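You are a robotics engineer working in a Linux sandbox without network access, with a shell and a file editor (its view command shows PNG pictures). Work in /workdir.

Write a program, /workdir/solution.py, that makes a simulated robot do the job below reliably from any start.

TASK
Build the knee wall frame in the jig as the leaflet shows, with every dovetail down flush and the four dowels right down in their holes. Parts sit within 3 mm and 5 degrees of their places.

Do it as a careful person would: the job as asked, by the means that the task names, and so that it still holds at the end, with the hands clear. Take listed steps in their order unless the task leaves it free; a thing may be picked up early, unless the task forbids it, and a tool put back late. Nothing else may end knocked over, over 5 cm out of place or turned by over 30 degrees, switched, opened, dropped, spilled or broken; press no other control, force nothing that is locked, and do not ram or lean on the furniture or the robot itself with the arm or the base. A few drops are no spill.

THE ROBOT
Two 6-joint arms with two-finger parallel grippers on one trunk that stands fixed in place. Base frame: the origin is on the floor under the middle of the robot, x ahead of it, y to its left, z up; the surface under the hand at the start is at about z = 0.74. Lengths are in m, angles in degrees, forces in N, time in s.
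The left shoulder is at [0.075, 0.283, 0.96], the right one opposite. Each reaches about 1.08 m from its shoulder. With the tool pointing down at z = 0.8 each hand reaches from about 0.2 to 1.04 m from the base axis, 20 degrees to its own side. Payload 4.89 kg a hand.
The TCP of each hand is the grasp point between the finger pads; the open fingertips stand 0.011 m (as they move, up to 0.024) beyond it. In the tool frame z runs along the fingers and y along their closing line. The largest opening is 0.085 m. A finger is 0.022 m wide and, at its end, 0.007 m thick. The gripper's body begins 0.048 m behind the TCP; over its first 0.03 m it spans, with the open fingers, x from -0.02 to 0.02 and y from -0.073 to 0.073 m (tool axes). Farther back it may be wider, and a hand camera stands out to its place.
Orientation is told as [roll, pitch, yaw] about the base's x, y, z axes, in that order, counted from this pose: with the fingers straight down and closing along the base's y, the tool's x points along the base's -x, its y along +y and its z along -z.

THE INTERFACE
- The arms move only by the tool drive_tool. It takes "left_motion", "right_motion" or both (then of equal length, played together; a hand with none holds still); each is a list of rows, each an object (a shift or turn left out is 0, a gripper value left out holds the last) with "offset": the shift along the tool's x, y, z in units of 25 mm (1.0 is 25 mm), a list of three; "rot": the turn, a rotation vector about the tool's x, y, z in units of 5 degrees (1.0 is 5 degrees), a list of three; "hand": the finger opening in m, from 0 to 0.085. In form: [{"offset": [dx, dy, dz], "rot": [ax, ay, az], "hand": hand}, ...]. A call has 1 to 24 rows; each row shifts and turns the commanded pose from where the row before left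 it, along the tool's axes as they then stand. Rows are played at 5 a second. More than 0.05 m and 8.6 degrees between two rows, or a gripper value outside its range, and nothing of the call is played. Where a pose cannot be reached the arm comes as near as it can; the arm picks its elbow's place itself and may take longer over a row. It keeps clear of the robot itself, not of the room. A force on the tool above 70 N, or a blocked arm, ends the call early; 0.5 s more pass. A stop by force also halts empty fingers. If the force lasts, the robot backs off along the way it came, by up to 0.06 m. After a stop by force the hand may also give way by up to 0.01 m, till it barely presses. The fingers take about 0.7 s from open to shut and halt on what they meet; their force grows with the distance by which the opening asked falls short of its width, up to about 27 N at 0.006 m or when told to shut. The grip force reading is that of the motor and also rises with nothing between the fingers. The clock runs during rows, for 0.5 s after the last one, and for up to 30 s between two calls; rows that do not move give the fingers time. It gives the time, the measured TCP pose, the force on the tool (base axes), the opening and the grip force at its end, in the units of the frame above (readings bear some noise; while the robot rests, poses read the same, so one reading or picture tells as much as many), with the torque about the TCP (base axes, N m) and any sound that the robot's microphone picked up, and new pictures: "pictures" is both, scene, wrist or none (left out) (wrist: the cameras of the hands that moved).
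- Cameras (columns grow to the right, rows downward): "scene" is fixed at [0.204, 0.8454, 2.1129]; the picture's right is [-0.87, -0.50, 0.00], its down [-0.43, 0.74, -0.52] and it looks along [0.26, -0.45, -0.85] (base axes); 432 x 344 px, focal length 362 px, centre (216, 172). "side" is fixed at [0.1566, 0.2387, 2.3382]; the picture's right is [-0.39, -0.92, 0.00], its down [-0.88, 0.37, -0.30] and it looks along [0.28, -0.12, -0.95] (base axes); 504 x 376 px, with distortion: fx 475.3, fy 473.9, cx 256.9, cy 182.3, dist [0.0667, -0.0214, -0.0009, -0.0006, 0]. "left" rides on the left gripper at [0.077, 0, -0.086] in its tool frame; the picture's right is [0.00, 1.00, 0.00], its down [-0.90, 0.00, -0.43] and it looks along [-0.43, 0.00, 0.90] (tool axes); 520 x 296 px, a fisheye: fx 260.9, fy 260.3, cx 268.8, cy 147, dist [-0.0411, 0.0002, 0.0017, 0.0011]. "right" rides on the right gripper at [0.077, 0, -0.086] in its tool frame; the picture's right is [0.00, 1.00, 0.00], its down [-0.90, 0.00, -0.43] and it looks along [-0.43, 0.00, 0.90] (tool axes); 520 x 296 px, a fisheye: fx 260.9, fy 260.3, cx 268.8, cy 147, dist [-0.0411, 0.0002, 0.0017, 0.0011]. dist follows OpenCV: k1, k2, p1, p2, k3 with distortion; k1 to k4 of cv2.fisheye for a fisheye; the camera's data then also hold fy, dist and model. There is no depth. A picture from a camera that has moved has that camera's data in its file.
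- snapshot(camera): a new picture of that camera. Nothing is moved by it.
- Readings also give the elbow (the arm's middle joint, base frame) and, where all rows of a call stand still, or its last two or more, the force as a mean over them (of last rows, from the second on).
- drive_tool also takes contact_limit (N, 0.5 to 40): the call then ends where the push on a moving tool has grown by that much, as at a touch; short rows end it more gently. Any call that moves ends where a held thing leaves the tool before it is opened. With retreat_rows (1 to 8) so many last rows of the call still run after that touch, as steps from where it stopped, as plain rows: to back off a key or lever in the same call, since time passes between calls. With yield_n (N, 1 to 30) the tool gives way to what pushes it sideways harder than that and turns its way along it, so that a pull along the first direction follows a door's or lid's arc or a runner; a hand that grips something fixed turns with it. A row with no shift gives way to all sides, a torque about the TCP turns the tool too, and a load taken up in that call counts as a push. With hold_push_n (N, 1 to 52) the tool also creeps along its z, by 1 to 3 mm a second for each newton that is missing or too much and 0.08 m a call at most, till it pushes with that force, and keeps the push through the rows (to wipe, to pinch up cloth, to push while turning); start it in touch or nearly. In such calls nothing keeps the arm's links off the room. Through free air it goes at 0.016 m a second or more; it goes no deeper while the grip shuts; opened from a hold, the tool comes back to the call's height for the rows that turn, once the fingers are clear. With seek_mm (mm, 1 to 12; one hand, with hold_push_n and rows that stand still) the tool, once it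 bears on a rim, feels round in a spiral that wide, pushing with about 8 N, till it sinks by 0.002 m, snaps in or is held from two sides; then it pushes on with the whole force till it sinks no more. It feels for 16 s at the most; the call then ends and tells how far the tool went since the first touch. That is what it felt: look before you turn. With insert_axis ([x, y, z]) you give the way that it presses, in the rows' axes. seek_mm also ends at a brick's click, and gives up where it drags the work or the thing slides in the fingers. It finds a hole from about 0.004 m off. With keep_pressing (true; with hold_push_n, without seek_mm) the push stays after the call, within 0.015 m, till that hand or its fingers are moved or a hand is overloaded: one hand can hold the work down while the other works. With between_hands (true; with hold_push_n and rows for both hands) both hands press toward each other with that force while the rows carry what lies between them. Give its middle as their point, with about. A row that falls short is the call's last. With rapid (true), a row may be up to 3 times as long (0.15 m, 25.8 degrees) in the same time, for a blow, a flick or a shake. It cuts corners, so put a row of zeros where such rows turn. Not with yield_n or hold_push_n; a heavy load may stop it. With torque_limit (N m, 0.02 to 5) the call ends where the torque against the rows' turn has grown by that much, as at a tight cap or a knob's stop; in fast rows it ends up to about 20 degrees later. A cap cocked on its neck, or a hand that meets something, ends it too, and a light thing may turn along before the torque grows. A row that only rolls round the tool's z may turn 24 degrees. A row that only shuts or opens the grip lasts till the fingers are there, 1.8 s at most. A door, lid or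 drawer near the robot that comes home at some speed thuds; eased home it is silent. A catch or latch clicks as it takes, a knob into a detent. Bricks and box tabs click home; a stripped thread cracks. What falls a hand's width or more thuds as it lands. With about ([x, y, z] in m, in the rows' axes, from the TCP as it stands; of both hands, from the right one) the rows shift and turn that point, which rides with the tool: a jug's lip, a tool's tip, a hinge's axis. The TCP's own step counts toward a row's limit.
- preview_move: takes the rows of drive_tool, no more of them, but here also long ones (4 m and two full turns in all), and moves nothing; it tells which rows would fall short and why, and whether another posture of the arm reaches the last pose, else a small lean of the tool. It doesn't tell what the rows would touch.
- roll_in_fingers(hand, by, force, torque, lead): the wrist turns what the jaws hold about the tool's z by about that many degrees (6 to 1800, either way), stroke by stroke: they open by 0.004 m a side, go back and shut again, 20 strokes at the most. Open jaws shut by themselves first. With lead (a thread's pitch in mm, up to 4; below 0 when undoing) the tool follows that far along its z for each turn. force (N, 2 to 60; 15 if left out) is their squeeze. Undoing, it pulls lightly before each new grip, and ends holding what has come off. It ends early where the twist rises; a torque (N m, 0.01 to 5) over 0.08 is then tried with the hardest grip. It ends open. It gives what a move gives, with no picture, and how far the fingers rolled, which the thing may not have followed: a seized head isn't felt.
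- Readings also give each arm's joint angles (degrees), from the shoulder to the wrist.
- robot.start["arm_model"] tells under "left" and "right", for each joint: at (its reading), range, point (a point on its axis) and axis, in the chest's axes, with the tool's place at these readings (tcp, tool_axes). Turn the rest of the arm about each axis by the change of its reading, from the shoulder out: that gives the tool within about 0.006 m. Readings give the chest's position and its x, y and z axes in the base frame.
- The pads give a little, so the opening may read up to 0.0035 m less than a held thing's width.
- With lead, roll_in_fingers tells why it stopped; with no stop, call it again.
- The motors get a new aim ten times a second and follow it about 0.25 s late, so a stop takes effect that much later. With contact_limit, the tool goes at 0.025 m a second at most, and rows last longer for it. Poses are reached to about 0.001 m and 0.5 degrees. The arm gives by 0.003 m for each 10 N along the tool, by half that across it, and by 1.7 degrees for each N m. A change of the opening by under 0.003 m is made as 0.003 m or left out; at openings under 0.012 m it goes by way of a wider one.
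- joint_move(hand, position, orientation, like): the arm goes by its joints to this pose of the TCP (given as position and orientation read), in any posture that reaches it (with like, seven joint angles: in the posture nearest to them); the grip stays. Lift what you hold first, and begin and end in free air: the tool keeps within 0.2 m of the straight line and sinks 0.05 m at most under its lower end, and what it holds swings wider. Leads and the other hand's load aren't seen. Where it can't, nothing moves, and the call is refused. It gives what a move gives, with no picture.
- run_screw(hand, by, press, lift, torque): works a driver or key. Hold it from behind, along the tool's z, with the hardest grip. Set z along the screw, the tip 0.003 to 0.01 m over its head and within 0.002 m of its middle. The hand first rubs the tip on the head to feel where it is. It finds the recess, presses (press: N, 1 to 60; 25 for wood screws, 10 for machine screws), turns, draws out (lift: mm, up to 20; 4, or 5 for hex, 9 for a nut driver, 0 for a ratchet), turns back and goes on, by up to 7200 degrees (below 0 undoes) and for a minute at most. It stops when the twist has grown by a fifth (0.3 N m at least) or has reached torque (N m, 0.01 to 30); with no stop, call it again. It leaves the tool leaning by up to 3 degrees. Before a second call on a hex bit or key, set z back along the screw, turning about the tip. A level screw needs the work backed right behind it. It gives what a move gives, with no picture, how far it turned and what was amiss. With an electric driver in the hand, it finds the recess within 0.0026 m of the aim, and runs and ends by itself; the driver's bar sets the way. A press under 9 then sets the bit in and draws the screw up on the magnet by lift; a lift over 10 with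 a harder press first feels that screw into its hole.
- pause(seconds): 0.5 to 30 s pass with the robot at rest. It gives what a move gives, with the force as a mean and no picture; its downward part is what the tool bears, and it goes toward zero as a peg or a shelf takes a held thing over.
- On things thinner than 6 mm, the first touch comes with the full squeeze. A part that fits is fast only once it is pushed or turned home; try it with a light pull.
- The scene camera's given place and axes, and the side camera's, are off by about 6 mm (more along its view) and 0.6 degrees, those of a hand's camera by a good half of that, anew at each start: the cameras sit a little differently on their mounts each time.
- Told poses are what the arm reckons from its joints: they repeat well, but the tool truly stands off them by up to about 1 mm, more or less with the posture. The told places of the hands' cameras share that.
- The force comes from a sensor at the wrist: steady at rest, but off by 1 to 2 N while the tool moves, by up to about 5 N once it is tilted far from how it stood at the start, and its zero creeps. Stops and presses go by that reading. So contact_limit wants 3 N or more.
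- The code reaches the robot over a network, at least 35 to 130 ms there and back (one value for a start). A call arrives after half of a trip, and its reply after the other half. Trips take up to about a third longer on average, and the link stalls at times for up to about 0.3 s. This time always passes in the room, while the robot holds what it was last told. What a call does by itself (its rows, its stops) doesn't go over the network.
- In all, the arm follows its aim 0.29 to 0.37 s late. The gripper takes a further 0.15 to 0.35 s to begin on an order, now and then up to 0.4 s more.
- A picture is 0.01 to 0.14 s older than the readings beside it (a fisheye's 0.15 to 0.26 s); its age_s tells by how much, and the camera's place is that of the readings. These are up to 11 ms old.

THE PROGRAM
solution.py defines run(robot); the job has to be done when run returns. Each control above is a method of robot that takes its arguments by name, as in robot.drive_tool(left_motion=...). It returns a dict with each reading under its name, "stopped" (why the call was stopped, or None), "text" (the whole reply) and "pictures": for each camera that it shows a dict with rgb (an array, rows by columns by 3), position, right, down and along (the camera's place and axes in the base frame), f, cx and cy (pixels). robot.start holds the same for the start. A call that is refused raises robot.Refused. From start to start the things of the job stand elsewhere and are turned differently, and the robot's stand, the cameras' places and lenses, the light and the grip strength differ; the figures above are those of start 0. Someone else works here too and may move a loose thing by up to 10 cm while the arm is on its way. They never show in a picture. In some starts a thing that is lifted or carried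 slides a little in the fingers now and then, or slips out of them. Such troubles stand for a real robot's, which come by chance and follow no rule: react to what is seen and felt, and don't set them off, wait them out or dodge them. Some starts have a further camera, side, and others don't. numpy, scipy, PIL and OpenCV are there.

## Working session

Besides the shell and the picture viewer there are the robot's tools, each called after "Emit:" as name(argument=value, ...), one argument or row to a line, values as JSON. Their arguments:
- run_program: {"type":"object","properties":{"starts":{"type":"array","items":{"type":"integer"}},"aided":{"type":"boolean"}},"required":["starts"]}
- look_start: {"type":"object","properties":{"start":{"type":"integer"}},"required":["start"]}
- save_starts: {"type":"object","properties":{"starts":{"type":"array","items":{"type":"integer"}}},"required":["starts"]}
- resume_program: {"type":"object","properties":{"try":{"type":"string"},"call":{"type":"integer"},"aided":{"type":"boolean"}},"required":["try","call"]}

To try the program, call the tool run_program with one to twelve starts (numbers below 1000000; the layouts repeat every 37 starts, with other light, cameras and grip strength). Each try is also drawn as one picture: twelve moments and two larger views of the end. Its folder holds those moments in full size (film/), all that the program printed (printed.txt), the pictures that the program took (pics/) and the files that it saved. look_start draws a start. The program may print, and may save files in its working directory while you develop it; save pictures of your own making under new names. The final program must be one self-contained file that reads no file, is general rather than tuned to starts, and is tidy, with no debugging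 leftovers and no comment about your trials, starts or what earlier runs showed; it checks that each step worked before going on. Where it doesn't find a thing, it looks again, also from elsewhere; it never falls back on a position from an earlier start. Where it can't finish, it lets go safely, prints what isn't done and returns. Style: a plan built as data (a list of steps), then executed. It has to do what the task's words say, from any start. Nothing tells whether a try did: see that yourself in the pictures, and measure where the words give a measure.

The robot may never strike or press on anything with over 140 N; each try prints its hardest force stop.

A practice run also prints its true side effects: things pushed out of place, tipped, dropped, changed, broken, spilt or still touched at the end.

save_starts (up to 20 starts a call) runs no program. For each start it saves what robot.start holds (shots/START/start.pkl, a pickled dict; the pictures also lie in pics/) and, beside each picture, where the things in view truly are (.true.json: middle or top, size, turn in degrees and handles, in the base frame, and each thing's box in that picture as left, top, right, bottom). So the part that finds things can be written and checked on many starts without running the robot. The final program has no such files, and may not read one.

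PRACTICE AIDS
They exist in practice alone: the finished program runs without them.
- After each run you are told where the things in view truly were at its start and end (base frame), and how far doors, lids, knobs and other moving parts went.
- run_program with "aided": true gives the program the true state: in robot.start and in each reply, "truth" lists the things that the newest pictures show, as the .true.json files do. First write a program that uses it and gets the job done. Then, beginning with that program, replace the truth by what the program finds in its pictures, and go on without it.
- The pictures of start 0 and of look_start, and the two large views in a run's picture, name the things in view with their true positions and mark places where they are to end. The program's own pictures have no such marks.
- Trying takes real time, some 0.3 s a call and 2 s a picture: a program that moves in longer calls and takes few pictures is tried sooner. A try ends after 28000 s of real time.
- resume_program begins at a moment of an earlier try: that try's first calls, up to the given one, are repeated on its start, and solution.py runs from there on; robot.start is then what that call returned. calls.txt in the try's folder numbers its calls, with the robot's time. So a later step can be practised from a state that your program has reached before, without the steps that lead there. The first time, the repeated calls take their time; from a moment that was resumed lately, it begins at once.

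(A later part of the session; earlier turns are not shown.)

```bash
cd /workdir; export OMP_NUM_THREADS=1 OPENBLAS_NUM_THREADS=1; cp main.py tmp/main_cov.py; (nohup nice python3 tmp/cover.py 0 dowel > tmp/cd0.txt 2>&1; nohup nice python3 tmp/cover.py 1 dowel > tmp/cd1.txt 2>&1) > /dev/null 2>&1 & 
sleep 1; cat tmp/drops.py; cat src/devtail.py; cat tmp/ok.py tmp/ev.sh
```

```text
# own drop model: resting poses of dropped parts -> tmp/drops_SEED.pkl
__name__='x'; exec(open('/workdir/tmp/t3.py').read())
import mujoco
def q(m): x,y,z,w=Rotation.from_matrix(m[:3,:3]).as_quat(); return f'{w} {x} {y} {z}'
def v(a): return ' '.join(map(str,a))
def gb(m,half): return f'<geom type="box" pos="{v(m[:3,3])}" quat="{q(m)}" size="{v(half)}"/>'
def geoms(sh,M=np.eye(4)):
    if sh.kind is DOWEL:
        m=M@pose(z=-0.0325); return f'<geom type="cylinder" pos="{v(m[:3,3])}" quat="{q(m)}" size="0.006 0.0325" condim="6" friction="0.6 0.002 0.00008"/>'
    s=gb(M@pose(z=-HEIGHT/2),(sh.body/2-0.0002,WIDTH/2,HEIGHT/2))
    if sh.tails: s+=''.join(gb(M@pose(k*(sh.body/2+TAIL/2),0,-0.019),(TAIL/2,0.011,0.019)) for k in (1,-1))
    return s
def drop(B,part,sh,M,vel,spin):
    J=B.jig.pose; x=f'<mujoco><option timestep="0.001" cone="elliptic"/><default><geom density="480" friction="0.6" solref="0.005 0.6"/></default><worldbody>'
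    x+=gb(pose(J[0,3]-0.265+0.6,0,TABLE-0.05),(0.6,1.1,0.05))+'<geom type="plane" size="3 3 1"/>'
    for t in (B.jig,B.leaflet): x+=''.join(gb(t.pose@m,h) for m,h in t.shape.boxes)
    for t in B.placed: x+=geoms(t.shape,t.pose)
    others=[t for t in B.loose if t is not part]; free=[t for t in others if t.shape.kind is not DOWEL]
    for t in others:
        if t not in free: x+=geoms(t.shape,t.pose)
    for s_,m in [(sh,M)]+[(t.shape,t.pose) for t in free]: x+=f'<body pos="{v(m[:3,3])}" quat="{q(m)}"><freejoint/>{geoms(s_)}</body>'
    m=mujoco.MjModel.from_xml_string(x+'</worldbody></mujoco>'); d=mujoco.MjData(m); d.qvel[:3]=vel; d.qvel[3:6]=spin
    mujoco.mj_step(m,d,4000 if sh is DOWEL else 1500)
    out=[compose(Rotation.from_quat(np.roll(p[3:],-1)).as_matrix(),p[:3]) for p in d.qpos.reshape(-1,7)]
    return out[0],dict(zip(free,out[1:]))
seed=int(sys.argv[1]); rng=np.random.default_rng(seed); cases=[]
for s in range(seed%2,37,2):
    b,B=setup(s,rng,(rng.uniform(0.29,0.31),0.22)); k=0
    while b.todo:
        st=b.todo[0]; ro=b.choose(st,[p for p in B.loose if p.shape.kind is st.shape])
        start=ro.grasp@ro.hold.grip; a=raised(start,B.lift(ro,start)); e=raised(ro.seat,B.lift(ro,ro.seat))
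        way=[a]+(B.way_round(ro,start[:3,3]) if st.shape is DOWEL else [])+[e]
        for _ in range(int(sys.argv[2])):
            u=rng.random(); spin=rng.normal(size=3)*(0.3,1.5,0.2)
            if u<0.28: M=raised(start,rng.uniform(0.5,1)*(a[2,3]-start[2,3])); vel=(0,0,0.03)
            elif u>0.93: M=raised(ro.seat,rng.uniform(0.05,e[2,3]-ro.seat[2,3])); vel=(0,0,0)
            else:
                L=np.array([np.linalg.norm((p-r)[:3,3])+1e-6 for p,r in zip(way,way[1:])]); i=rng.choice(len(L),p=L/L.sum()); f=rng.random()
                turn=wrap(heading(way[i+1])-heading(way[i])); T=max(L[i]/0.15,abs(turn)/37.5,0.2)
                M=pose(*(way[i][:3,3]*(1-f)+way[i+1][:3,3]*f),yaw=heading(way[i])+f*turn); vel=(way[i+1]-way[i])[:3,3]/T; spin[2]+=np.radians(turn)/T
            R_,rest=drop(B,ro.part,st.shape,M,vel,spin)
            cases.append(dict(s=s,k=k,u=u,leaflet=B.leaflet.pose,at=M,loose=[(st.shape.name,R_)]+[(t.shape.name,rest.get(t,t.pose)) for t in B.loose if t is not ro.part]))
        B.loose.remove(ro.part); B.placed.append(Thing(st.shape,B.seat(st))); b.todo.pop(0); k+=1
pickle.dump(cases,open(f'/workdir/tmp/drops_{seed}.pkl','wb')); print(len(cases))


# ======== development logging
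import pickle as _pk, time as _tm, traceback as _tb, builtins as _bi
_LOG, _REC = [], []
def _log(*a): _LOG.append(' '.join(str(x) for x in a))
def _f(v, k=1000, n=1): return '[' + ' '.join(f'{x*k:.{n}f}' for x in np.ravel(v)) + ']'
def _p(m): return _f(m[:3, 3]) + _f(Rotation.from_matrix(m[:3, :3]).as_euler('xyz', degrees=True), 1)
class _Proxy:
    def __init__(s, r): s.r, s.start, s.Refused, s.n = r, r.start, r.Refused, 0
    def __getattr__(s, name):
        def call(**kw):
            s.n += 1
            try: R = getattr(s.r, name)(**kw)
            except s.Refused as e:
                _REC.append(str(e)); _log(f'#{s.n} REFUSED', e); raise
            c = dict(R); c['pictures'] = {k: {a: b for a, b in v.items() if a != 'rgb'} for k, v in (R.get('pictures') or {}).items()}; _REC.append(c)
            h = 'left' if 'left_motion' in kw else 'right'
            o = {k: v for k, v in kw.items() if 'motion' not in k}
            if 'pictures' in o: _log(f'#{s.n} pic {h}', [(t['name'][:5], t['centre'], t['yaw'], t['tilt']) for t in R.get('truth', []) if np.linalg.norm(np.subtract(t['centre'], R[h + '_position'])[:2]) < 0.06] or '')
            else: _log(f'#{s.n} {h[0]} t{R["t"]:.0f} n{len(kw.get(h + "_motion", []))}', _f(R[h + '_position']), _f(R[h + '_orientation'], 1), 'F' + _f(R[h + '_contact_force'], 1), 'T' + _f(R[h + '_wrist_torque'], 1, 2), f'g{R[h + "_finger_gap"]*1000:.1f}', o or '', R['stopped'] or '')
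            return R
        return call
_fit = fit
_quiet = [0]
def fit(views, things, *a, **k):
    P = [t.pose for t in things]; _fit(views, things, *a, **k)
    if k.get('calibrate'): _log('   calib', _p(things[0].pose), _f(things[0].support, 1, 2), [_f(twist_between(np.eye(4), c.mount) * [1e3, 1e3, 1e3, 1, 1, 1], 1, 2) for c in dict.fromkeys(v.camera for v in views)])
    elif not _quiet[0]:
        for t, p in zip(things, P):
            _log('   fit', 'held' if k.get('held') else '', getattr(t.shape, 'name', type(t.shape).__name__), 'moved', _f(twist_between(p, t.pose) * [1e3, 1e3, 1e3, 1, 1, 1], 1, 2), 'sup', _f(t.support, 1, 2), _p(t.pose), ('tool ' + _p(inverse(views[0].tool) @ t.pose)) if k.get('held') else '')
def _wrap(cls, name, before=None, after=None):
    old = getattr(cls, name)
    def new(s, *a, **k):
        if before: before(s, *a)
        r = old(s, *a, **k)
        if after: after(s, r, *a)
        return r
    setattr(cls, name, new)
def _q(n): _quiet[0] += n
def _n(t): return t.shape.name[:5] + ('' if not isinstance(t.shape, Toppled) else '/side' if t.shape.width > 0.05 else '/down') + ('/lying' if t.shape is LYING_DOWEL else '')
def _stock(s): _log('   stock', '; '.join(_n(t) + _p(t.pose) + _f(t.support, 1, 2) for t in s.bench.loose))
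_find_held = find_held
def find_held(view, shape, grip):
    _q(1); t = _find_held(view, shape, grip); _q(-1)
    _log('   held', type(shape).__name__, *(('moved', _f(twist_between(view.tool @ grip, t.pose) * [1e3, 1e3, 1e3, 1, 1, 1], 1, 1), 'sup', _f(t.support, 1, 2), _p(t.pose), 'tool', _p(inverse(view.tool) @ t.pose)) if t else ('NONE', _p(grip))))
    return t
_wrap(Builder, 'survey', lambda s, *a: _q(1), lambda s, r, *a: (_q(-1), _stock(s)))
_seen = []
def _insp(s, r, site):
    _q(-1); _log('   found', '; '.join(_n(t) + _p(t.pose) + _f(t.support, 1, 2) for t in s.bench.loose if t not in _seen), 'unknown', _f(r), 'missing', [k.name for k in s.missing().elements()])
    T = {(t['name'][:10], tuple(t['centre']), t['yaw'], t['tilt']) for R in _REC[-14:] if isinstance(R, dict) for t in R.get('truth', []) if np.linalg.norm(np.subtract(t['centre'], site)[:2]) < 0.3 and (t['tilt'] > 1 or not 0.77 < t['centre'][2] < 0.81)}
    if T: _log('   truth', T)
def _insp0(s, site): _q(1); _seen[:] = s.bench.loose; _log('   SITE', _f(site))
_wrap(Builder, 'inspect', _insp0, _insp)
_wrap(Builder, 'set_part', lambda s, st: _log('==', st))
_wrap(Builder, 'roll_over', lambda s, st: _log('   ROLL'))
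_wrap(Builder, 'move_aside', lambda s, st: _log('   ASIDE'))
_wrap(Builder, 'slide', lambda s, st: _log('   SLIDE'))
_wrap(Builder, 'reach_for', lambda s, r: _log('   route', _n(r.part), r.arm.name, 'cost', round(r.cost), 'open', round(r.hold.opening, 3), 'grip', _p(r.hold.grip), 'grasp', _p(r.grasp @ FINGERS_DOWN), 'seat', _p(r.seat) if r.seat is not None else ''))
def print(*a): _log('!!', *a); _bi.print(*[str(x)[:150] for x in a])
_run = run
def run(robot):
    t0 = _tm.process_time()
    try: _run(_Proxy(robot))
    except BaseException: _log(_tb.format_exc()); _bi.print(_tb.format_exc()[-600:])
    finally:
        _log('cpu', round(_tm.process_time() - t0))
        open('log.txt', 'w').write('\n'.join(_LOG) + '\n')
        st = dict(robot.start); st['pictures'] = {}
        _pk.dump((st, _REC), open('rec.pkl', 'wb'))
import sys,glob,re
for f in sorted(glob.glob(f'/workdir/runs/{sys.argv[1]}_*/log.txt')):
    t=open(f).read(); print(f.split('/')[-2],'DONE' if 'built and dow' in t else 'FAIL','slips',len(re.findall(r'^#.*held thing left',t,re.M)),'forced',t.count('FORCED'),'sites',t.count('SITE'),'roll',t.count('ROLL'),'aside',t.count('ASIDE'),'slide',t.count('SLIDE'),re.findall(r'cpu \d+',t))
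#!/bin/bash
# events of a run, from the n-th "==" line on
grep -E "^==|route|SITE|found|truth|ROLL|ASIDE|SLIDE|FORCED|^!!|Traceback|Error" /workdir/runs/$1/log.txt | awk -v pat="$2" '$0 ~ pat {on=1} on' | sed 's/-0\.0\b/0/g; s/\b0\.0\b/0/g; s/grip \[[^]]*\]\[[^]]*\] //' | cut -c1-${3:-190}
```

Emit:
run_program(
  starts=[100,101,102,103,104,105,106,107,108,109,110,111],
  aided=true,
)

```text
start 100: the program ran to its end; ended at 764 s after 355 calls; force stops 0; side effects: none; picture: runs/020_start100/film.png
truly, at the start (base frame, m): wall plate middle [0.621, 0.369, 0.772], turned -178.0 degrees; wall plate middle [0.671, -0.255, 0.772], turned 0.0 degrees; end stud middle [0.549, 0.53, 0.772], turned 0.0 degrees; end stud middle [0.497, -0.362, 0.772], turned -7.0 degrees; jamb stud middle [0.502, 0.453, 0.772], turned -4.0 degrees; jamb stud middle [0.529, -0.452, 0.772], turned 1.0 degrees; hatch rail middle [0.443, 0.629, 0.772], turned 0.0 degrees; hatch rail middle [0.759, -0.545, 0.772], turned 177.0 degrees; dovetailed nogging middle [0.694, 0.645, 0.771], turned -133.0 degrees; dovetailed nogging middle [0.899, -0.383, 0.771], turned -98.0 degrees; jack stud middle [0.795, 0.502, 0.771], turned 74.0 degrees; jack stud middle [0.465, -0.557, 0.771], turned -37.0 degrees; locating dowel middle [0.845, -0.013, 0.777], turned -90.0 degrees; locating dowel middle [0.845, -0.058, 0.777], turned -90.0 degrees; locating dowel middle [0.845, -0.103, 0.777], turned -90.0 degrees; locating dowel middle [0.845, -0.148, 0.777], turned -90.0 degrees
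truly, at the end (base frame, m): wall plate middle [0.394, 0.05, 0.784], turned -90.0 degrees; wall plate middle [0.756, 0.05, 0.784], turned 90.0 degrees; end stud middle [0.575, 0.27, 0.784], turned 0.0 degrees; end stud middle [0.576, -0.171, 0.784], turned 180.0 degrees; jamb stud middle [0.575, 0.151, 0.784], turned 0.0 degrees; jamb stud middle [0.576, -0.051, 0.784], turned 180.0 degrees; hatch rail middle [0.487, 0.05, 0.784], turned -90.0 degrees; hatch rail middle [0.663, 0.05, 0.784], turned 90.0 degrees; dovetailed nogging middle [0.575, 0.211, 0.783], turned 90.0 degrees; dovetailed nogging middle [0.575, -0.111, 0.783], turned 90.0 degrees; jack stud middle [0.71, 0.05, 0.783], turned 0.0 degrees; jack stud middle [0.44, 0.05, 0.783], turned 0.0 degrees; locating dowel middle [0.764, 0.211, 0.807], turned -91.0 degrees; locating dowel middle [0.385, 0.211, 0.807], turned -90.0 degrees; locating dowel middle [0.764, -0.111, 0.807], turned -90.0 degrees; locating dowel middle [0.385, -0.111, 0.807], turned -90.0 degrees
The frame is built and dowelled.

start 101: the program ran to its end; ended at 848 s after 372 calls; force stops 0; side effects: none; picture: runs/020_start101/film.png
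truly, at the start (base frame, m): wall plate middle [0.667, 0.467, 0.772], turned -178.0 degrees; wall plate middle [0.63, -0.179, 0.772], turned 1.0 degrees; end stud middle [0.593, 0.626, 0.772], turned 2.0 degrees; end stud middle [0.575, -0.247, 0.772], turned -1.0 degrees; jamb stud middle [0.565, 0.548, 0.772], turned 4.0 degrees; jamb stud middle [0.576, -0.326, 0.772], turned -2.0 degrees; hatch rail middle [0.482, 0.739, 0.772], turned 146.0 degrees; hatch rail middle [0.713, -0.444, 0.772], turned -163.0 degrees; dovetailed nogging middle [0.646, 0.742, 0.771], turned -133.0 degrees; dovetailed nogging middle [0.864, -0.294, 0.771], turned 34.0 degrees; jack stud middle [0.908, 0.69, 0.771], turned -113.0 degrees; jack stud middle [0.492, -0.476, 0.771], turned -155.0 degrees; locating dowel middle [0.895, 0.087, 0.777], turned -90.0 degrees; locating dowel middle [0.895, 0.042, 0.777], turned -90.0 degrees; locating dowel middle [0.895, -0.003, 0.777], turned -90.0 degrees; locating dowel middle [0.895, -0.048, 0.777], turned -90.0 degrees
truly, at the end (base frame, m): wall plate middle [0.806, 0.15, 0.784], turned 90.0 degrees; wall plate middle [0.444, 0.15, 0.784], turned -90.0 degrees; end stud middle [0.624, 0.371, 0.784], turned 0.0 degrees; end stud middle [0.626, -0.071, 0.784], turned -180.0 degrees; jamb stud middle [0.625, 0.251, 0.784], turned 0.0 degrees; jamb stud middle [0.625, 0.049, 0.784], turned -180.0 degrees; hatch rail middle [0.713, 0.15, 0.784], turned 90.0 degrees; hatch rail middle [0.537, 0.15, 0.784], turned -90.0 degrees; dovetailed nogging middle [0.625, 0.311, 0.783], turned -90.0 degrees; dovetailed nogging middle [0.626, -0.011, 0.783], turned -90.0 degrees; jack stud middle [0.759, 0.15, 0.783], turned -180.0 degrees;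 jack stud middle [0.491, 0.15, 0.783], turned 180.0 degrees; locating dowel middle [0.814, 0.311, 0.807], turned -90.0 degrees; locating dowel middle [0.814, -0.011, 0.807], turned -90.0 degrees; locating dowel middle [0.436, 0.31, 0.807], turned -90.0 degrees; locating dowel middle [0.437, -0.011, 0.807], turned -90.0 degrees
Setback: the fingers met something on the way to the nogging.
The frame is built and dowelled.

start 102: the program ran to its end; ended at 740 s after 346 calls; force stops 0; side effects: none; picture: runs/020_start102/film.png
truly, at the start (base frame, m): wall plate middle [0.621, 0.301, 0.772], turned 177.0 degrees; wall plate middle [0.581, -0.308, 0.772], turned 3.0 degrees; end stud middle [0.52, 0.477, 0.772], turned 0.0 degrees; end stud middle [0.601, -0.398, 0.772], turned 0.0 degrees; jamb stud middle [0.539, 0.401, 0.772], turned 4.0 degrees; jamb stud middle [0.533, -0.468, 0.772], turned -4.0 degrees; hatch rail middle [0.516, 0.594, 0.772], turned -21.0 degrees; hatch rail middle [0.574, -0.57, 0.772], turned 4.0 degrees; dovetailed nogging middle [0.696, 0.57, 0.771], turned -80.0 degrees; dovetailed nogging middle [0.953, -0.241, 0.771], turned -24.0 degrees; jack stud middle [0.821, 0.373, 0.771], turned 170.0 degrees; jack stud middle [0.381, -0.577, 0.771], turned 111.0 degrees; locating dowel middle [0.845, -0.063, 0.777], turned -90.0 degrees; locating dowel middle [0.845, -0.108, 0.777], turned -90.0 degrees; locating dowel middle [0.845, -0.153, 0.777], turned -90.0 degrees; locating dowel middle [0.845, -0.198, 0.777], turned -90.0 degrees
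truly, at the end (base frame, m): wall plate middle [0.756, 0.0, 0.784], turned 90.0 degrees; wall plate middle [0.394, 0.0, 0.784], turned -90.0 degrees; end stud middle [0.575, 0.221, 0.784], turned 0.0 degrees; end stud middle [0.574, -0.221, 0.784], turned -180.0 degrees; jamb stud middle [0.575, 0.101, 0.784], turned 0.0 degrees; jamb stud middle [0.575, -0.101, 0.784], turned -180.0 degrees; hatch rail middle [0.487, 0.0, 0.784], turned -90.0 degrees; hatch rail middle [0.663, 0.0, 0.784], turned 90.0 degrees; dovetailed nogging middle [0.575, 0.161, 0.783], turned -90.0 degrees; dovetailed nogging middle [0.575, -0.161, 0.783], turned -90.0 degrees; jack stud middle [0.709, 0.0, 0.783], turned -180.0 degrees; jack stud middle [0.441, 0.0, 0.783], turned 180.0 degrees; locating dowel middle [0.764, 0.162, 0.807], turned -91.0 degrees; locating dowel middle [0.386, 0.161, 0.807], turned -94.0 degrees; locating dowel middle [0.764, -0.16, 0.807], turned -90.0 degrees; locating dowel middle [0.385, -0.161, 0.807], turned -90.0 degrees
The frame is built and dowelled.

start 103: the program ran to its end; ended at 786 s after 363 calls; force stops 0; side effects: none; picture: runs/020_start103/film.png
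truly, at the start (base frame, m): wall plate middle [0.606, 0.412, 0.772], turned 3.0 degrees; wall plate middle [0.886, -0.204, 0.772], turned 9.0 degrees; end stud middle [0.65, 0.57, 0.772], turned -175.0 degrees; end stud middle [0.563, -0.303, 0.772], turned -3.0 degrees; jamb stud middle [0.569, 0.48, 0.772], turned 0.0 degrees; jamb stud middle [0.58, -0.37, 0.772], turned 0.0 degrees; hatch rail middle [0.53, 0.667, 0.772], turned 1.0 degrees; hatch rail middle [0.82, -0.374, 0.772], turned 91.0 degrees; dovetailed nogging middle [0.718, 0.699, 0.771], turned -94.0 degrees; dovetailed nogging middle [0.989, -0.363, 0.771], turned 70.0 degrees; jack stud middle [0.805, 0.489, 0.771], turned 0.0 degrees; jack stud middle [0.507, -0.47, 0.771], turned -170.0 degrees; locating dowel middle [0.895, 0.037, 0.777], turned -90.0 degrees; locating dowel middle [0.895, -0.008, 0.777], turned -90.0 degrees; locating dowel middle [0.895, -0.053, 0.777], turned -90.0 degrees; locating dowel middle [0.895, -0.098, 0.777], turned -90.0 degrees
truly, at the end (base frame, m): wall plate middle [0.806, 0.1, 0.784], turned 90.0 degrees; wall plate middle [0.444, 0.101, 0.784], turned -90.0 degrees; end stud middle [0.625, 0.321, 0.784], turned 0.0 degrees; end stud middle [0.625, -0.121, 0.784], turned 180.0 degrees; jamb stud middle [0.625, 0.201, 0.784], turned 0.0 degrees; jamb stud middle [0.625, -0.001, 0.784], turned 180.0 degrees; hatch rail middle [0.537, 0.1, 0.784], turned -90.0 degrees; hatch rail middle [0.713, 0.1, 0.784], turned 90.0 degrees; dovetailed nogging middle [0.625, 0.261, 0.783], turned 90.0 degrees; dovetailed nogging middle [0.625, -0.06, 0.783], turned -90.0 degrees; jack stud middle [0.759, 0.1, 0.783], turned 0.0 degrees; jack stud middle [0.49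, 0.1, 0.783], turned -180.0 degrees; locating dowel middle [0.814, 0.261, 0.807], turned -90.0 degrees; locating dowel middle [0.436, 0.262, 0.807], turned -90.0 degrees; locating dowel middle [0.814, -0.061, 0.807], turned -90.0 degrees; locating dowel middle [0.437, -0.06, 0.807], turned -90.0 degrees
Setback: the dowel is not seen in its place.
The frame is built and dowelled.

start 104: the program ran to its end; ended at 815 s after 380 calls; force stops 0; side effects: none; picture: runs/020_start104/film.png
truly, at the start (base frame, m): wall plate middle [0.634, 0.365, 0.772], turned 174.0 degrees; wall plate middle [0.683, -0.269, 0.772], turned -1.0 degrees; end stud middle [0.574, 0.561, 0.772], turned 0.0 degrees; end stud middle [0.534, -0.351, 0.772], turned 174.0 degrees; jamb stud middle [0.588, 0.472, 0.772], turned -2.0 degrees; jamb stud middle [0.58, -0.42, 0.772], turned 0.0 degrees; hatch rail middle [0.502, 0.658, 0.772], turned 10.0 degrees; hatch rail middle [0.863, -0.523, 0.772], turned 170.0 degrees; dovetailed nogging middle [0.675, 0.655, 0.771], turned -150.0 degrees; dovetailed nogging middle [0.94, -0.378, 0.771], turned 50.0 degrees; jack stud middle [0.886, 0.553, 0.771], turned -50.0 degrees; jack stud middle [0.615, -0.534, 0.771], turned -155.0 degrees; locating dowel middle [0.895, -0.013, 0.777], turned -90.0 degrees; locating dowel middle [0.895, -0.058, 0.777], turned -90.0 degrees; locating dowel middle [0.895, -0.103, 0.777], turned -90.0 degrees; locating dowel middle [0.895, -0.148, 0.777], turned -90.0 degrees
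truly, at the end (base frame, m): wall plate middle [0.444, 0.05, 0.784], turned -90.0 degrees; wall plate middle [0.806, 0.049, 0.784], turned 90.0 degrees; end stud middle [0.625, 0.271, 0.784], turned 0.0 degrees; end stud middle [0.625, -0.171, 0.784], turned 180.0 degrees; jamb stud middle [0.625, 0.151, 0.784], turned 0.0 degrees; jamb stud middle [0.625, -0.051, 0.784], turned 180.0 degrees; hatch rail middle [0.537, 0.051, 0.784], turned -90.0 degrees; hatch rail middle [0.713, 0.05, 0.784], turned 90.0 degrees; dovetailed nogging middle [0.625, 0.212, 0.783], turned 90.0 degrees; dovetailed nogging middle [0.625, -0.111, 0.783], turned -90.0 degrees; jack stud middle [0.76, 0.05, 0.783], turned 0.0 degrees; jack stud middle [0.491, 0.05, 0.783], turned 180.0 degrees; locating dowel middle [0.814, 0.211, 0.807], turned -90.0 degrees; locating dowel middle [0.436, 0.212, 0.807], turned -90.0 degrees; locating dowel middle [0.814, -0.111, 0.807], turned -90.0 degrees; locating dowel middle [0.436, -0.111, 0.807], turned -90.0 degrees
Setback: the nogging is not in the fingers.
The frame is built and dowelled.

start 105: the program ran to its end; ended at 734 s after 347 calls; force stops 0; side effects: none; picture: runs/020_start105/film.png
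truly, at the start (base frame, m): wall plate middle [0.661, 0.399, 0.772], turned 177.0 degrees; wall plate middle [0.641, -0.201, 0.772], turned 2.0 degrees; end stud middle [0.615, 0.612, 0.772], turned 2.0 degrees; end stud middle [0.682, -0.523, 0.772], turned 172.0 degrees; jamb stud middle [0.639, 0.501, 0.772], turned 3.0 degrees; jamb stud middle [0.578, -0.291, 0.772], turned 1.0 degrees; hatch rail middle [0.487, 0.713, 0.772], turned 2.0 degrees; hatch rail middle [0.702, -0.383, 0.772], turned 23.0 degrees; dovetailed nogging middle [0.695, 0.706, 0.771], turned 33.0 degrees; dovetailed nogging middle [0.988, -0.315, 0.771], turned -3.0 degrees; jack stud middle [0.904, 0.605, 0.771], turned -42.0 degrees; jack stud middle [0.446, -0.482, 0.771], turned -81.0 degrees; locating dowel middle [0.895, 0.037, 0.777], turned -90.0 degrees; locating dowel middle [0.895, -0.008, 0.777], turned -90.0 degrees; locating dowel middle [0.895, -0.053, 0.777], turned -90.0 degrees; locating dowel middle [0.895, -0.098, 0.777], turned -90.0 degrees
truly, at the end (base frame, m): wall plate middle [0.806, 0.1, 0.784], turned 90.0 degrees; wall plate middle [0.444, 0.101, 0.784], turned -90.0 degrees; end stud middle [0.625, 0.321, 0.784], turned 0.0 degrees; end stud middle [0.625, -0.121, 0.784], turned 180.0 degrees; jamb stud middle [0.625, 0.201, 0.784], turned 0.0 degrees; jamb stud middle [0.625, -0.001, 0.784], turned -180.0 degrees; hatch rail middle [0.537, 0.1, 0.784], turned -90.0 degrees; hatch rail middle [0.713, 0.1, 0.784], turned 90.0 degrees; dovetailed nogging middle [0.625, 0.261, 0.783], turned -90.0 degrees; dovetailed nogging middle [0.625, -0.061, 0.783], turned -90.0 degrees; jack stud middle [0.759, 0.1, 0.783], turned 0.0 degrees; jack stud middle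 [0.49, 0.1, 0.783], turned 0.0 degrees; locating dowel middle [0.814, 0.261, 0.807], turned -90.0 degrees; locating dowel middle [0.436, 0.262, 0.807], turned -90.0 degrees; locating dowel middle [0.814, -0.061, 0.807], turned -90.0 degrees; locating dowel middle [0.436, -0.061, 0.807], turned -90.0 degrees
The frame is built and dowelled.

start 106: the program ran to its end; ended at 901 s after 421 calls; force stops 0; side effects: none; picture: runs/020_start106/film.png
truly, at the start (base frame, m): wall plate middle [0.631, 0.466, 0.772], turned -176.0 degrees; wall plate middle [0.617, -0.17, 0.772], turned 3.0 degrees; end stud middle [0.58, 0.62, 0.772], turned 0.0 degrees; end stud middle [0.639, -0.244, 0.772], turned -179.0 degrees; jamb stud middle [0.589, 0.553, 0.772], turned 2.0 degrees; jamb stud middle [0.547, -0.314, 0.772], turned 2.0 degrees; hatch rail middle [0.516, 0.74, 0.772], turned -4.0 degrees; hatch rail middle [0.691, -0.387, 0.772], turned -2.0 degrees; dovetailed nogging middle [0.687, 0.738, 0.771], turned -77.0 degrees; dovetailed nogging middle [0.928, -0.322, 0.771], turned 34.0 degrees; jack stud middle [0.801, 0.669, 0.771], turned -92.0 degrees; jack stud middle [0.703, -0.467, 0.771], turned 39.0 degrees; locating dowel middle [0.895, 0.087, 0.777], turned -90.0 degrees; locating dowel middle [0.895, -0.003, 0.777], turned -90.0 degrees; locating dowel middle [0.895, -0.048, 0.777], turned -90.0 degrees
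truly, at the end (base frame, m): wall plate middle [0.806, 0.15, 0.784], turned 90.0 degrees; wall plate middle [0.444, 0.15, 0.784], turned -90.0 degrees; end stud middle [0.625, 0.371, 0.784], turned 0.0 degrees; end stud middle [0.625, -0.071, 0.784], turned -180.0 degrees; jamb stud middle [0.625, 0.251, 0.784], turned 0.0 degrees; jamb stud middle [0.625, 0.049, 0.784], turned -180.0 degrees; hatch rail middle [0.537, 0.15, 0.784], turned -90.0 degrees; hatch rail middle [0.713, 0.15, 0.784], turned 90.0 degrees; dovetailed nogging middle [0.625, 0.312, 0.783], turned -90.0 degrees; dovetailed nogging middle [0.625, -0.011, 0.783], turned 90.0 degrees; jack stud middle [0.76, 0.15, 0.783], turned 0.0 degrees; jack stud middle [0.491, 0.15, 0.783], turned 0.0 degrees; locating dowel middle [0.814, 0.311, 0.807], turned -90.0 degrees; locating dowel middle [0.435, 0.311, 0.807], turned -67.0 degrees; locating dowel middle [0.436, -0.011, 0.807], turned -90.0 degrees
Setback: the wall plate did not go right down.
Setback: the nogging is not in the fingers.
Setback: the left arm was stopped: stopped in row 5 (left hand): the held thing left the tool; the commanded pose is now the measured one.
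The frame is built and dowelled.

start 107: the program ran to its end; ended at 784 s after 347 calls; force stops 0; side effects: none; picture: runs/020_start107/film.png
truly, at the start (base frame, m): wall plate middle [0.564, 0.266, 0.772], turned -178.0 degrees; wall plate middle [0.612, -0.36, 0.772], turned -3.0 degrees; end stud middle [0.457, 0.354, 0.772], turned -179.0 degrees; end stud middle [0.453, -0.46, 0.772], turned -3.0 degrees; jamb stud middle [0.43, 0.565, 0.772], turned -5.0 degrees; jamb stud middle [0.492, -0.536, 0.772], turned 0.0 degrees; hatch rail middle [0.42, 0.436, 0.772], turned -5.0 degrees; hatch rail middle [0.629, -0.613, 0.772], turned 170.0 degrees; dovetailed nogging middle [0.609, 0.429, 0.771], turned -172.0 degrees; dovetailed nogging middle [0.853, -0.462, 0.771], turned -32.0 degrees; jack stud middle [0.731, 0.37, 0.771], turned 45.0 degrees; jack stud middle [0.39, -0.634, 0.771], turned 162.0 degrees; locating dowel middle [0.795, -0.158, 0.777], turned -90.0 degrees; locating dowel middle [0.795, -0.203, 0.777], turned -90.0 degrees; locating dowel middle [0.795, -0.248, 0.777], turned -90.0 degrees; leaflet middle [0.933, 0.162, 0.873], turned -90.0 degrees
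truly, at the end (base frame, m): wall plate middle [0.344, -0.05, 0.784], turned -90.0 degrees; wall plate middle [0.706, -0.05, 0.784], turned 90.0 degrees; end stud middle [0.526, 0.171, 0.784], turned 0.0 degrees; end stud middle [0.525, -0.271, 0.784], turned 180.0 degrees; jamb stud middle [0.525, 0.051, 0.784], turned 0.0 degrees; jamb stud middle [0.526, -0.151, 0.784], turned 180.0 degrees; hatch rail middle [0.437, -0.05, 0.784], turned -90.0 degrees; hatch rail middle [0.614, -0.05, 0.784], turned 90.0 degrees; dovetailed nogging middle [0.526, 0.111, 0.783], turned -90.0 degrees; dovetailed nogging middle [0.525, -0.212, 0.783], turned 90.0 degrees; jack stud middle [0.66, -0.05, 0.783], turned 0.0 degrees; jack stud middle [0.39, -0.05, 0.783], turned 180.0 degrees; locating dowel middle [0.336, 0.111, 0.807], turned -50.0 degrees; locating dowel middle [0.714, 0.111, 0.807], turned -90.0 degrees; locating dowel middle [0.714, -0.212, 0.807], turned -90.0 degrees; locating dowel middle [0.335, -0.212, 0.807], turned -90.0 degrees
The frame is built and dowelled.

start 108: the program ran to its end; ended at 820 s after 351 calls; force stops 0; side effects: none; picture: runs/020_start108/film.png
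truly, at the start (base frame, m): wall plate middle [0.558, 0.262, 0.772], turned 177.0 degrees; wall plate middle [0.588, -0.353, 0.772], turned -3.0 degrees; end stud middle [0.501, 0.404, 0.772], turned 3.0 degrees; end stud middle [0.509, -0.45, 0.772], turned 1.0 degrees; jamb stud middle [0.492, 0.336, 0.772], turned 0.0 degrees; jamb stud middle [0.53, -0.52, 0.772], turned 0.0 degrees; hatch rail middle [0.424, 0.563, 0.772], turned 168.0 degrees; hatch rail middle [0.672, -0.634, 0.772], turned 148.0 degrees; dovetailed nogging middle [0.659, 0.528, 0.771], turned 82.0 degrees; dovetailed nogging middle [0.915, -0.362, 0.771], turned 8.0 degrees; jack stud middle [0.714, 0.404, 0.771], turned 91.0 degrees; jack stud middle [0.474, -0.622, 0.771], turned 125.0 degrees; locating dowel middle [0.845, -0.113, 0.777], turned -90.0 degrees; locating dowel middle [0.845, -0.158, 0.777], turned -90.0 degrees; locating dowel middle [0.845, -0.203, 0.777], turned -90.0 degrees; locating dowel middle [0.845, -0.248, 0.777], turned -90.0 degrees
truly, at the end (base frame, m): wall plate middle [0.394, -0.05, 0.784], turned -90.0 degrees; wall plate middle [0.756, -0.05, 0.784], turned 90.0 degrees; end stud middle [0.574, 0.17, 0.784], turned 0.0 degrees; end stud middle [0.576, -0.271, 0.784], turned -180.0 degrees; jamb stud middle [0.576, 0.051, 0.784], turned 0.0 degrees; jamb stud middle [0.575, -0.152, 0.784], turned 180.0 degrees; hatch rail middle [0.487, -0.05, 0.784], turned -90.0 degrees; hatch rail middle [0.663, -0.05, 0.784], turned 90.0 degrees; dovetailed nogging middle [0.575, 0.11, 0.783], turned 90.0 degrees; dovetailed nogging middle [0.576, -0.211, 0.783], turned 90.0 degrees; jack stud middle [0.71, -0.051, 0.783], turned 180.0 degrees; jack stud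 middle [0.44, -0.05, 0.783], turned 180.0 degrees; locating dowel middle [0.386, 0.111, 0.807], turned -71.0 degrees; locating dowel middle [0.764, 0.111, 0.807], turned -90.0 degrees; locating dowel middle [0.765, -0.211, 0.807], turned -91.0 degrees; locating dowel middle [0.387, -0.211, 0.807], turned -91.0 degrees
The frame is built and dowelled.

start 109: the program ran to its end; ended at 822 s after 375 calls; force stops 0; side effects: none; picture: runs/020_start109/film.png
truly, at the start (base frame, m): wall plate middle [0.507, 0.344, 0.772], turned 179.0 degrees; wall plate middle [0.562, -0.283, 0.772], turned 0.0 degrees; end stud middle [0.547, 0.507, 0.772], turned 0.0 degrees; end stud middle [0.477, -0.343, 0.772], turned 0.0 degrees; jamb stud middle [0.527, 0.424, 0.772], turned -6.0 degrees; jamb stud middle [0.449, -0.414, 0.772], turned -4.0 degrees; hatch rail middle [0.485, 0.58, 0.772], turned -6.0 degrees; hatch rail middle [0.555, -0.535, 0.772], turned -32.0 degrees; dovetailed nogging middle [0.456, 0.663, 0.771], turned -18.0 degrees; dovetailed nogging middle [0.759, -0.42, 0.771], turned 78.0 degrees; jack stud middle [0.8, 0.565, 0.771], turned 104.0 degrees; jack stud middle [0.379, -0.551, 0.771], turned -40.0 degrees; locating dowel middle [0.795, -0.013, 0.777], turned -90.0 degrees; locating dowel middle [0.795, -0.058, 0.777], turned -90.0 degrees; locating dowel middle [0.795, -0.103, 0.777], turned -90.0 degrees; locating dowel middle [0.795, -0.148, 0.777], turned -90.0 degrees
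truly, at the end (base frame, m): wall plate middle [0.344, 0.049, 0.784], turned -90.0 degrees; wall plate middle [0.706, 0.05, 0.784], turned 90.0 degrees; end stud middle [0.525, 0.27, 0.784], turned 0.0 degrees; end stud middle [0.526, -0.172, 0.784], turned 180.0 degrees; jamb stud middle [0.524, 0.15, 0.784], turned 0.0 degrees; jamb stud middle [0.526, -0.052, 0.784], turned -180.0 degrees; hatch rail middle [0.613, 0.049, 0.784], turned 90.0 degrees; hatch rail middle [0.437, 0.049, 0.784], turned -90.0 degrees; dovetailed nogging middle [0.525, 0.211, 0.783], turned -90.0 degrees; dovetailed nogging middle [0.525, -0.111, 0.783], turned -90.0 degrees; jack stud middle [0.659, 0.05, 0.783], turned 180.0 degrees; jack stud middle [0.39, 0.049, 0.783], turned 0.0 degrees; locating dowel middle [0.714, 0.211, 0.807], turned -90.0 degrees; locating dowel middle [0.336, 0.21, 0.807], turned -89.0 degrees; locating dowel middle [0.714, -0.112, 0.807], turned -90.0 degrees; locating dowel middle [0.335, -0.111, 0.807], turned -90.0 degrees
Setback: the hatch rail is not in the fingers.
The frame is built and dowelled.

start 110: the program ran to its end; ended at 1206 s after 537 calls; force stops 0; side effects: none; picture: runs/020_start110/film.png
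truly, at the start (base frame, m): wall plate middle [0.56, 0.452, 0.772], turned 177.0 degrees; wall plate middle [0.643, -0.176, 0.772], turned 0.0 degrees; end stud middle [0.52, 0.614, 0.772], turned 1.0 degrees; end stud middle [0.548, -0.248, 0.772], turned -2.0 degrees; jamb stud middle [0.498, 0.541, 0.772], turned -5.0 degrees; jamb stud middle [0.51, -0.308, 0.772], turned 0.0 degrees; hatch rail middle [0.461, 0.724, 0.772], turned -31.0 degrees; hatch rail middle [0.672, -0.438, 0.772], turned 27.0 degrees; dovetailed nogging middle [0.697, 0.762, 0.771], turned -147.0 degrees; dovetailed nogging middle [0.959, -0.039, 0.771], turned 153.0 degrees; jack stud middle [0.761, 0.648, 0.771], turned 139.0 degrees; jack stud middle [0.474, -0.42, 0.771], turned 142.0 degrees; locating dowel middle [0.845, 0.087, 0.777], turned -90.0 degrees; locating dowel middle [0.845, 0.042, 0.777], turned -90.0 degrees; locating dowel middle [0.845, -0.003, 0.777], turned -90.0 degrees; locating dowel middle [0.845, -0.048, 0.777], turned -90.0 degrees
truly, at the end (base frame, m): wall plate middle [0.756, 0.149, 0.784], turned 90.0 degrees; wall plate middle [0.394, 0.15, 0.784], turned -90.0 degrees; end stud middle [0.576, 0.37, 0.784], turned 0.0 degrees; end stud middle [0.576, -0.071, 0.784], turned 180.0 degrees; jamb stud middle [0.575, 0.25, 0.784], turned 0.0 degrees; jamb stud middle [0.576, 0.049, 0.784], turned 180.0 degrees; hatch rail middle [0.487, 0.15, 0.784], turned -90.0 degrees; hatch rail middle [0.663, 0.15, 0.784], turned 90.0 degrees; dovetailed nogging middle [0.576, 0.31, 0.783], turned -90.0 degrees; dovetailed nogging middle [0.576, -0.011, 0.783], turned 90.0 degrees; jack stud middle [0.709, 0.149, 0.783], turned 180.0 degrees; jack stud middle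 [0.44, 0.15, 0.783], turned 180.0 degrees; locating dowel middle [0.764, -0.011, 0.807], turned -110.0 degrees; locating dowel middle [0.386, 0.311, 0.807], turned -136.0 degrees; locating dowel middle [0.764, 0.31, 0.807], turned -89.0 degrees; locating dowel middle [0.386, -0.011, 0.807], turned -91.0 degrees
Setback: the left arm was stopped: stopped in row 13 (left hand): the held thing left the tool; the commanded pose is now the measured one.
Setback: the left arm was stopped: stopped in row 5 (left hand): the held thing left the tool; the commanded pose is now the measured one.
Setback: the left arm was stopped: stopped in row 5 (left hand): the held thing left the tool; the commanded pose is now the measured one.
The frame is built and dowelled.

start 111: the program ran to its end; ended at 787 s after 352 calls; force stops 0; side effects: none; picture: runs/020_start111/film.png
truly, at the start (base frame, m): wall plate middle [0.565, 0.362, 0.772], turned -180.0 degrees; wall plate middle [0.556, -0.24, 0.772], turned 0.0 degrees; end stud middle [0.52, 0.513, 0.772], turned 0.0 degrees; end stud middle [0.551, -0.316, 0.772], turned -177.0 degrees; jamb stud middle [0.596, 0.436, 0.772], turned 5.0 degrees; jamb stud middle [0.527, -0.411, 0.772], turned 1.0 degrees; hatch rail middle [0.435, 0.631, 0.772], turned 177.0 degrees; hatch rail middle [0.609, -0.555, 0.772], turned 131.0 degrees; dovetailed nogging middle [0.779, 0.635, 0.771], turned 76.0 degrees; dovetailed nogging middle [0.889, -0.348, 0.771], turned -179.0 degrees; jack stud middle [0.635, 0.605, 0.771], turned -174.0 degrees; jack stud middle [0.375, -0.528, 0.771], turned -130.0 degrees; locating dowel middle [0.845, -0.013, 0.777], turned -90.0 degrees; locating dowel middle [0.845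, -0.058, 0.777], turned -90.0 degrees; locating dowel middle [0.845, -0.103, 0.777], turned -90.0 degrees; locating dowel middle [0.845, -0.148, 0.777], turned -90.0 degrees
truly, at the end (base frame, m): wall plate middle [0.756, 0.051, 0.784], turned 90.0 degrees; wall plate middle [0.394, 0.051, 0.784], turned -90.0 degrees; end stud middle [0.575, 0.272, 0.784], turned 0.0 degrees; end stud middle [0.575, -0.171, 0.784], turned -180.0 degrees; jamb stud middle [0.575, 0.152, 0.784], turned 0.0 degrees; jamb stud middle [0.575, -0.05, 0.784], turned -180.0 degrees; hatch rail middle [0.487, 0.051, 0.784], turned -90.0 degrees; hatch rail middle [0.663, 0.051, 0.784], turned 90.0 degrees; dovetailed nogging middle [0.575, 0.211, 0.783], turned -90.0 degrees; dovetailed nogging middle [0.575, -0.11, 0.783], turned 90.0 degrees; jack stud middle [0.709, 0.051, 0.783], turned -180.0 degrees; jack stud middle [0.44, 0.051, 0.783], turned -180.0 degrees; locating dowel middle [0.764, 0.212, 0.807], turned -90.0 degrees; locating dowel middle [0.385, 0.212, 0.807], turned -90.0 degrees; locating dowel middle [0.764, -0.11, 0.807], turned -90.0 degrees; locating dowel middle [0.386, -0.111, 0.807], turned -90.0 degrees
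The frame is built and dowelled.
```

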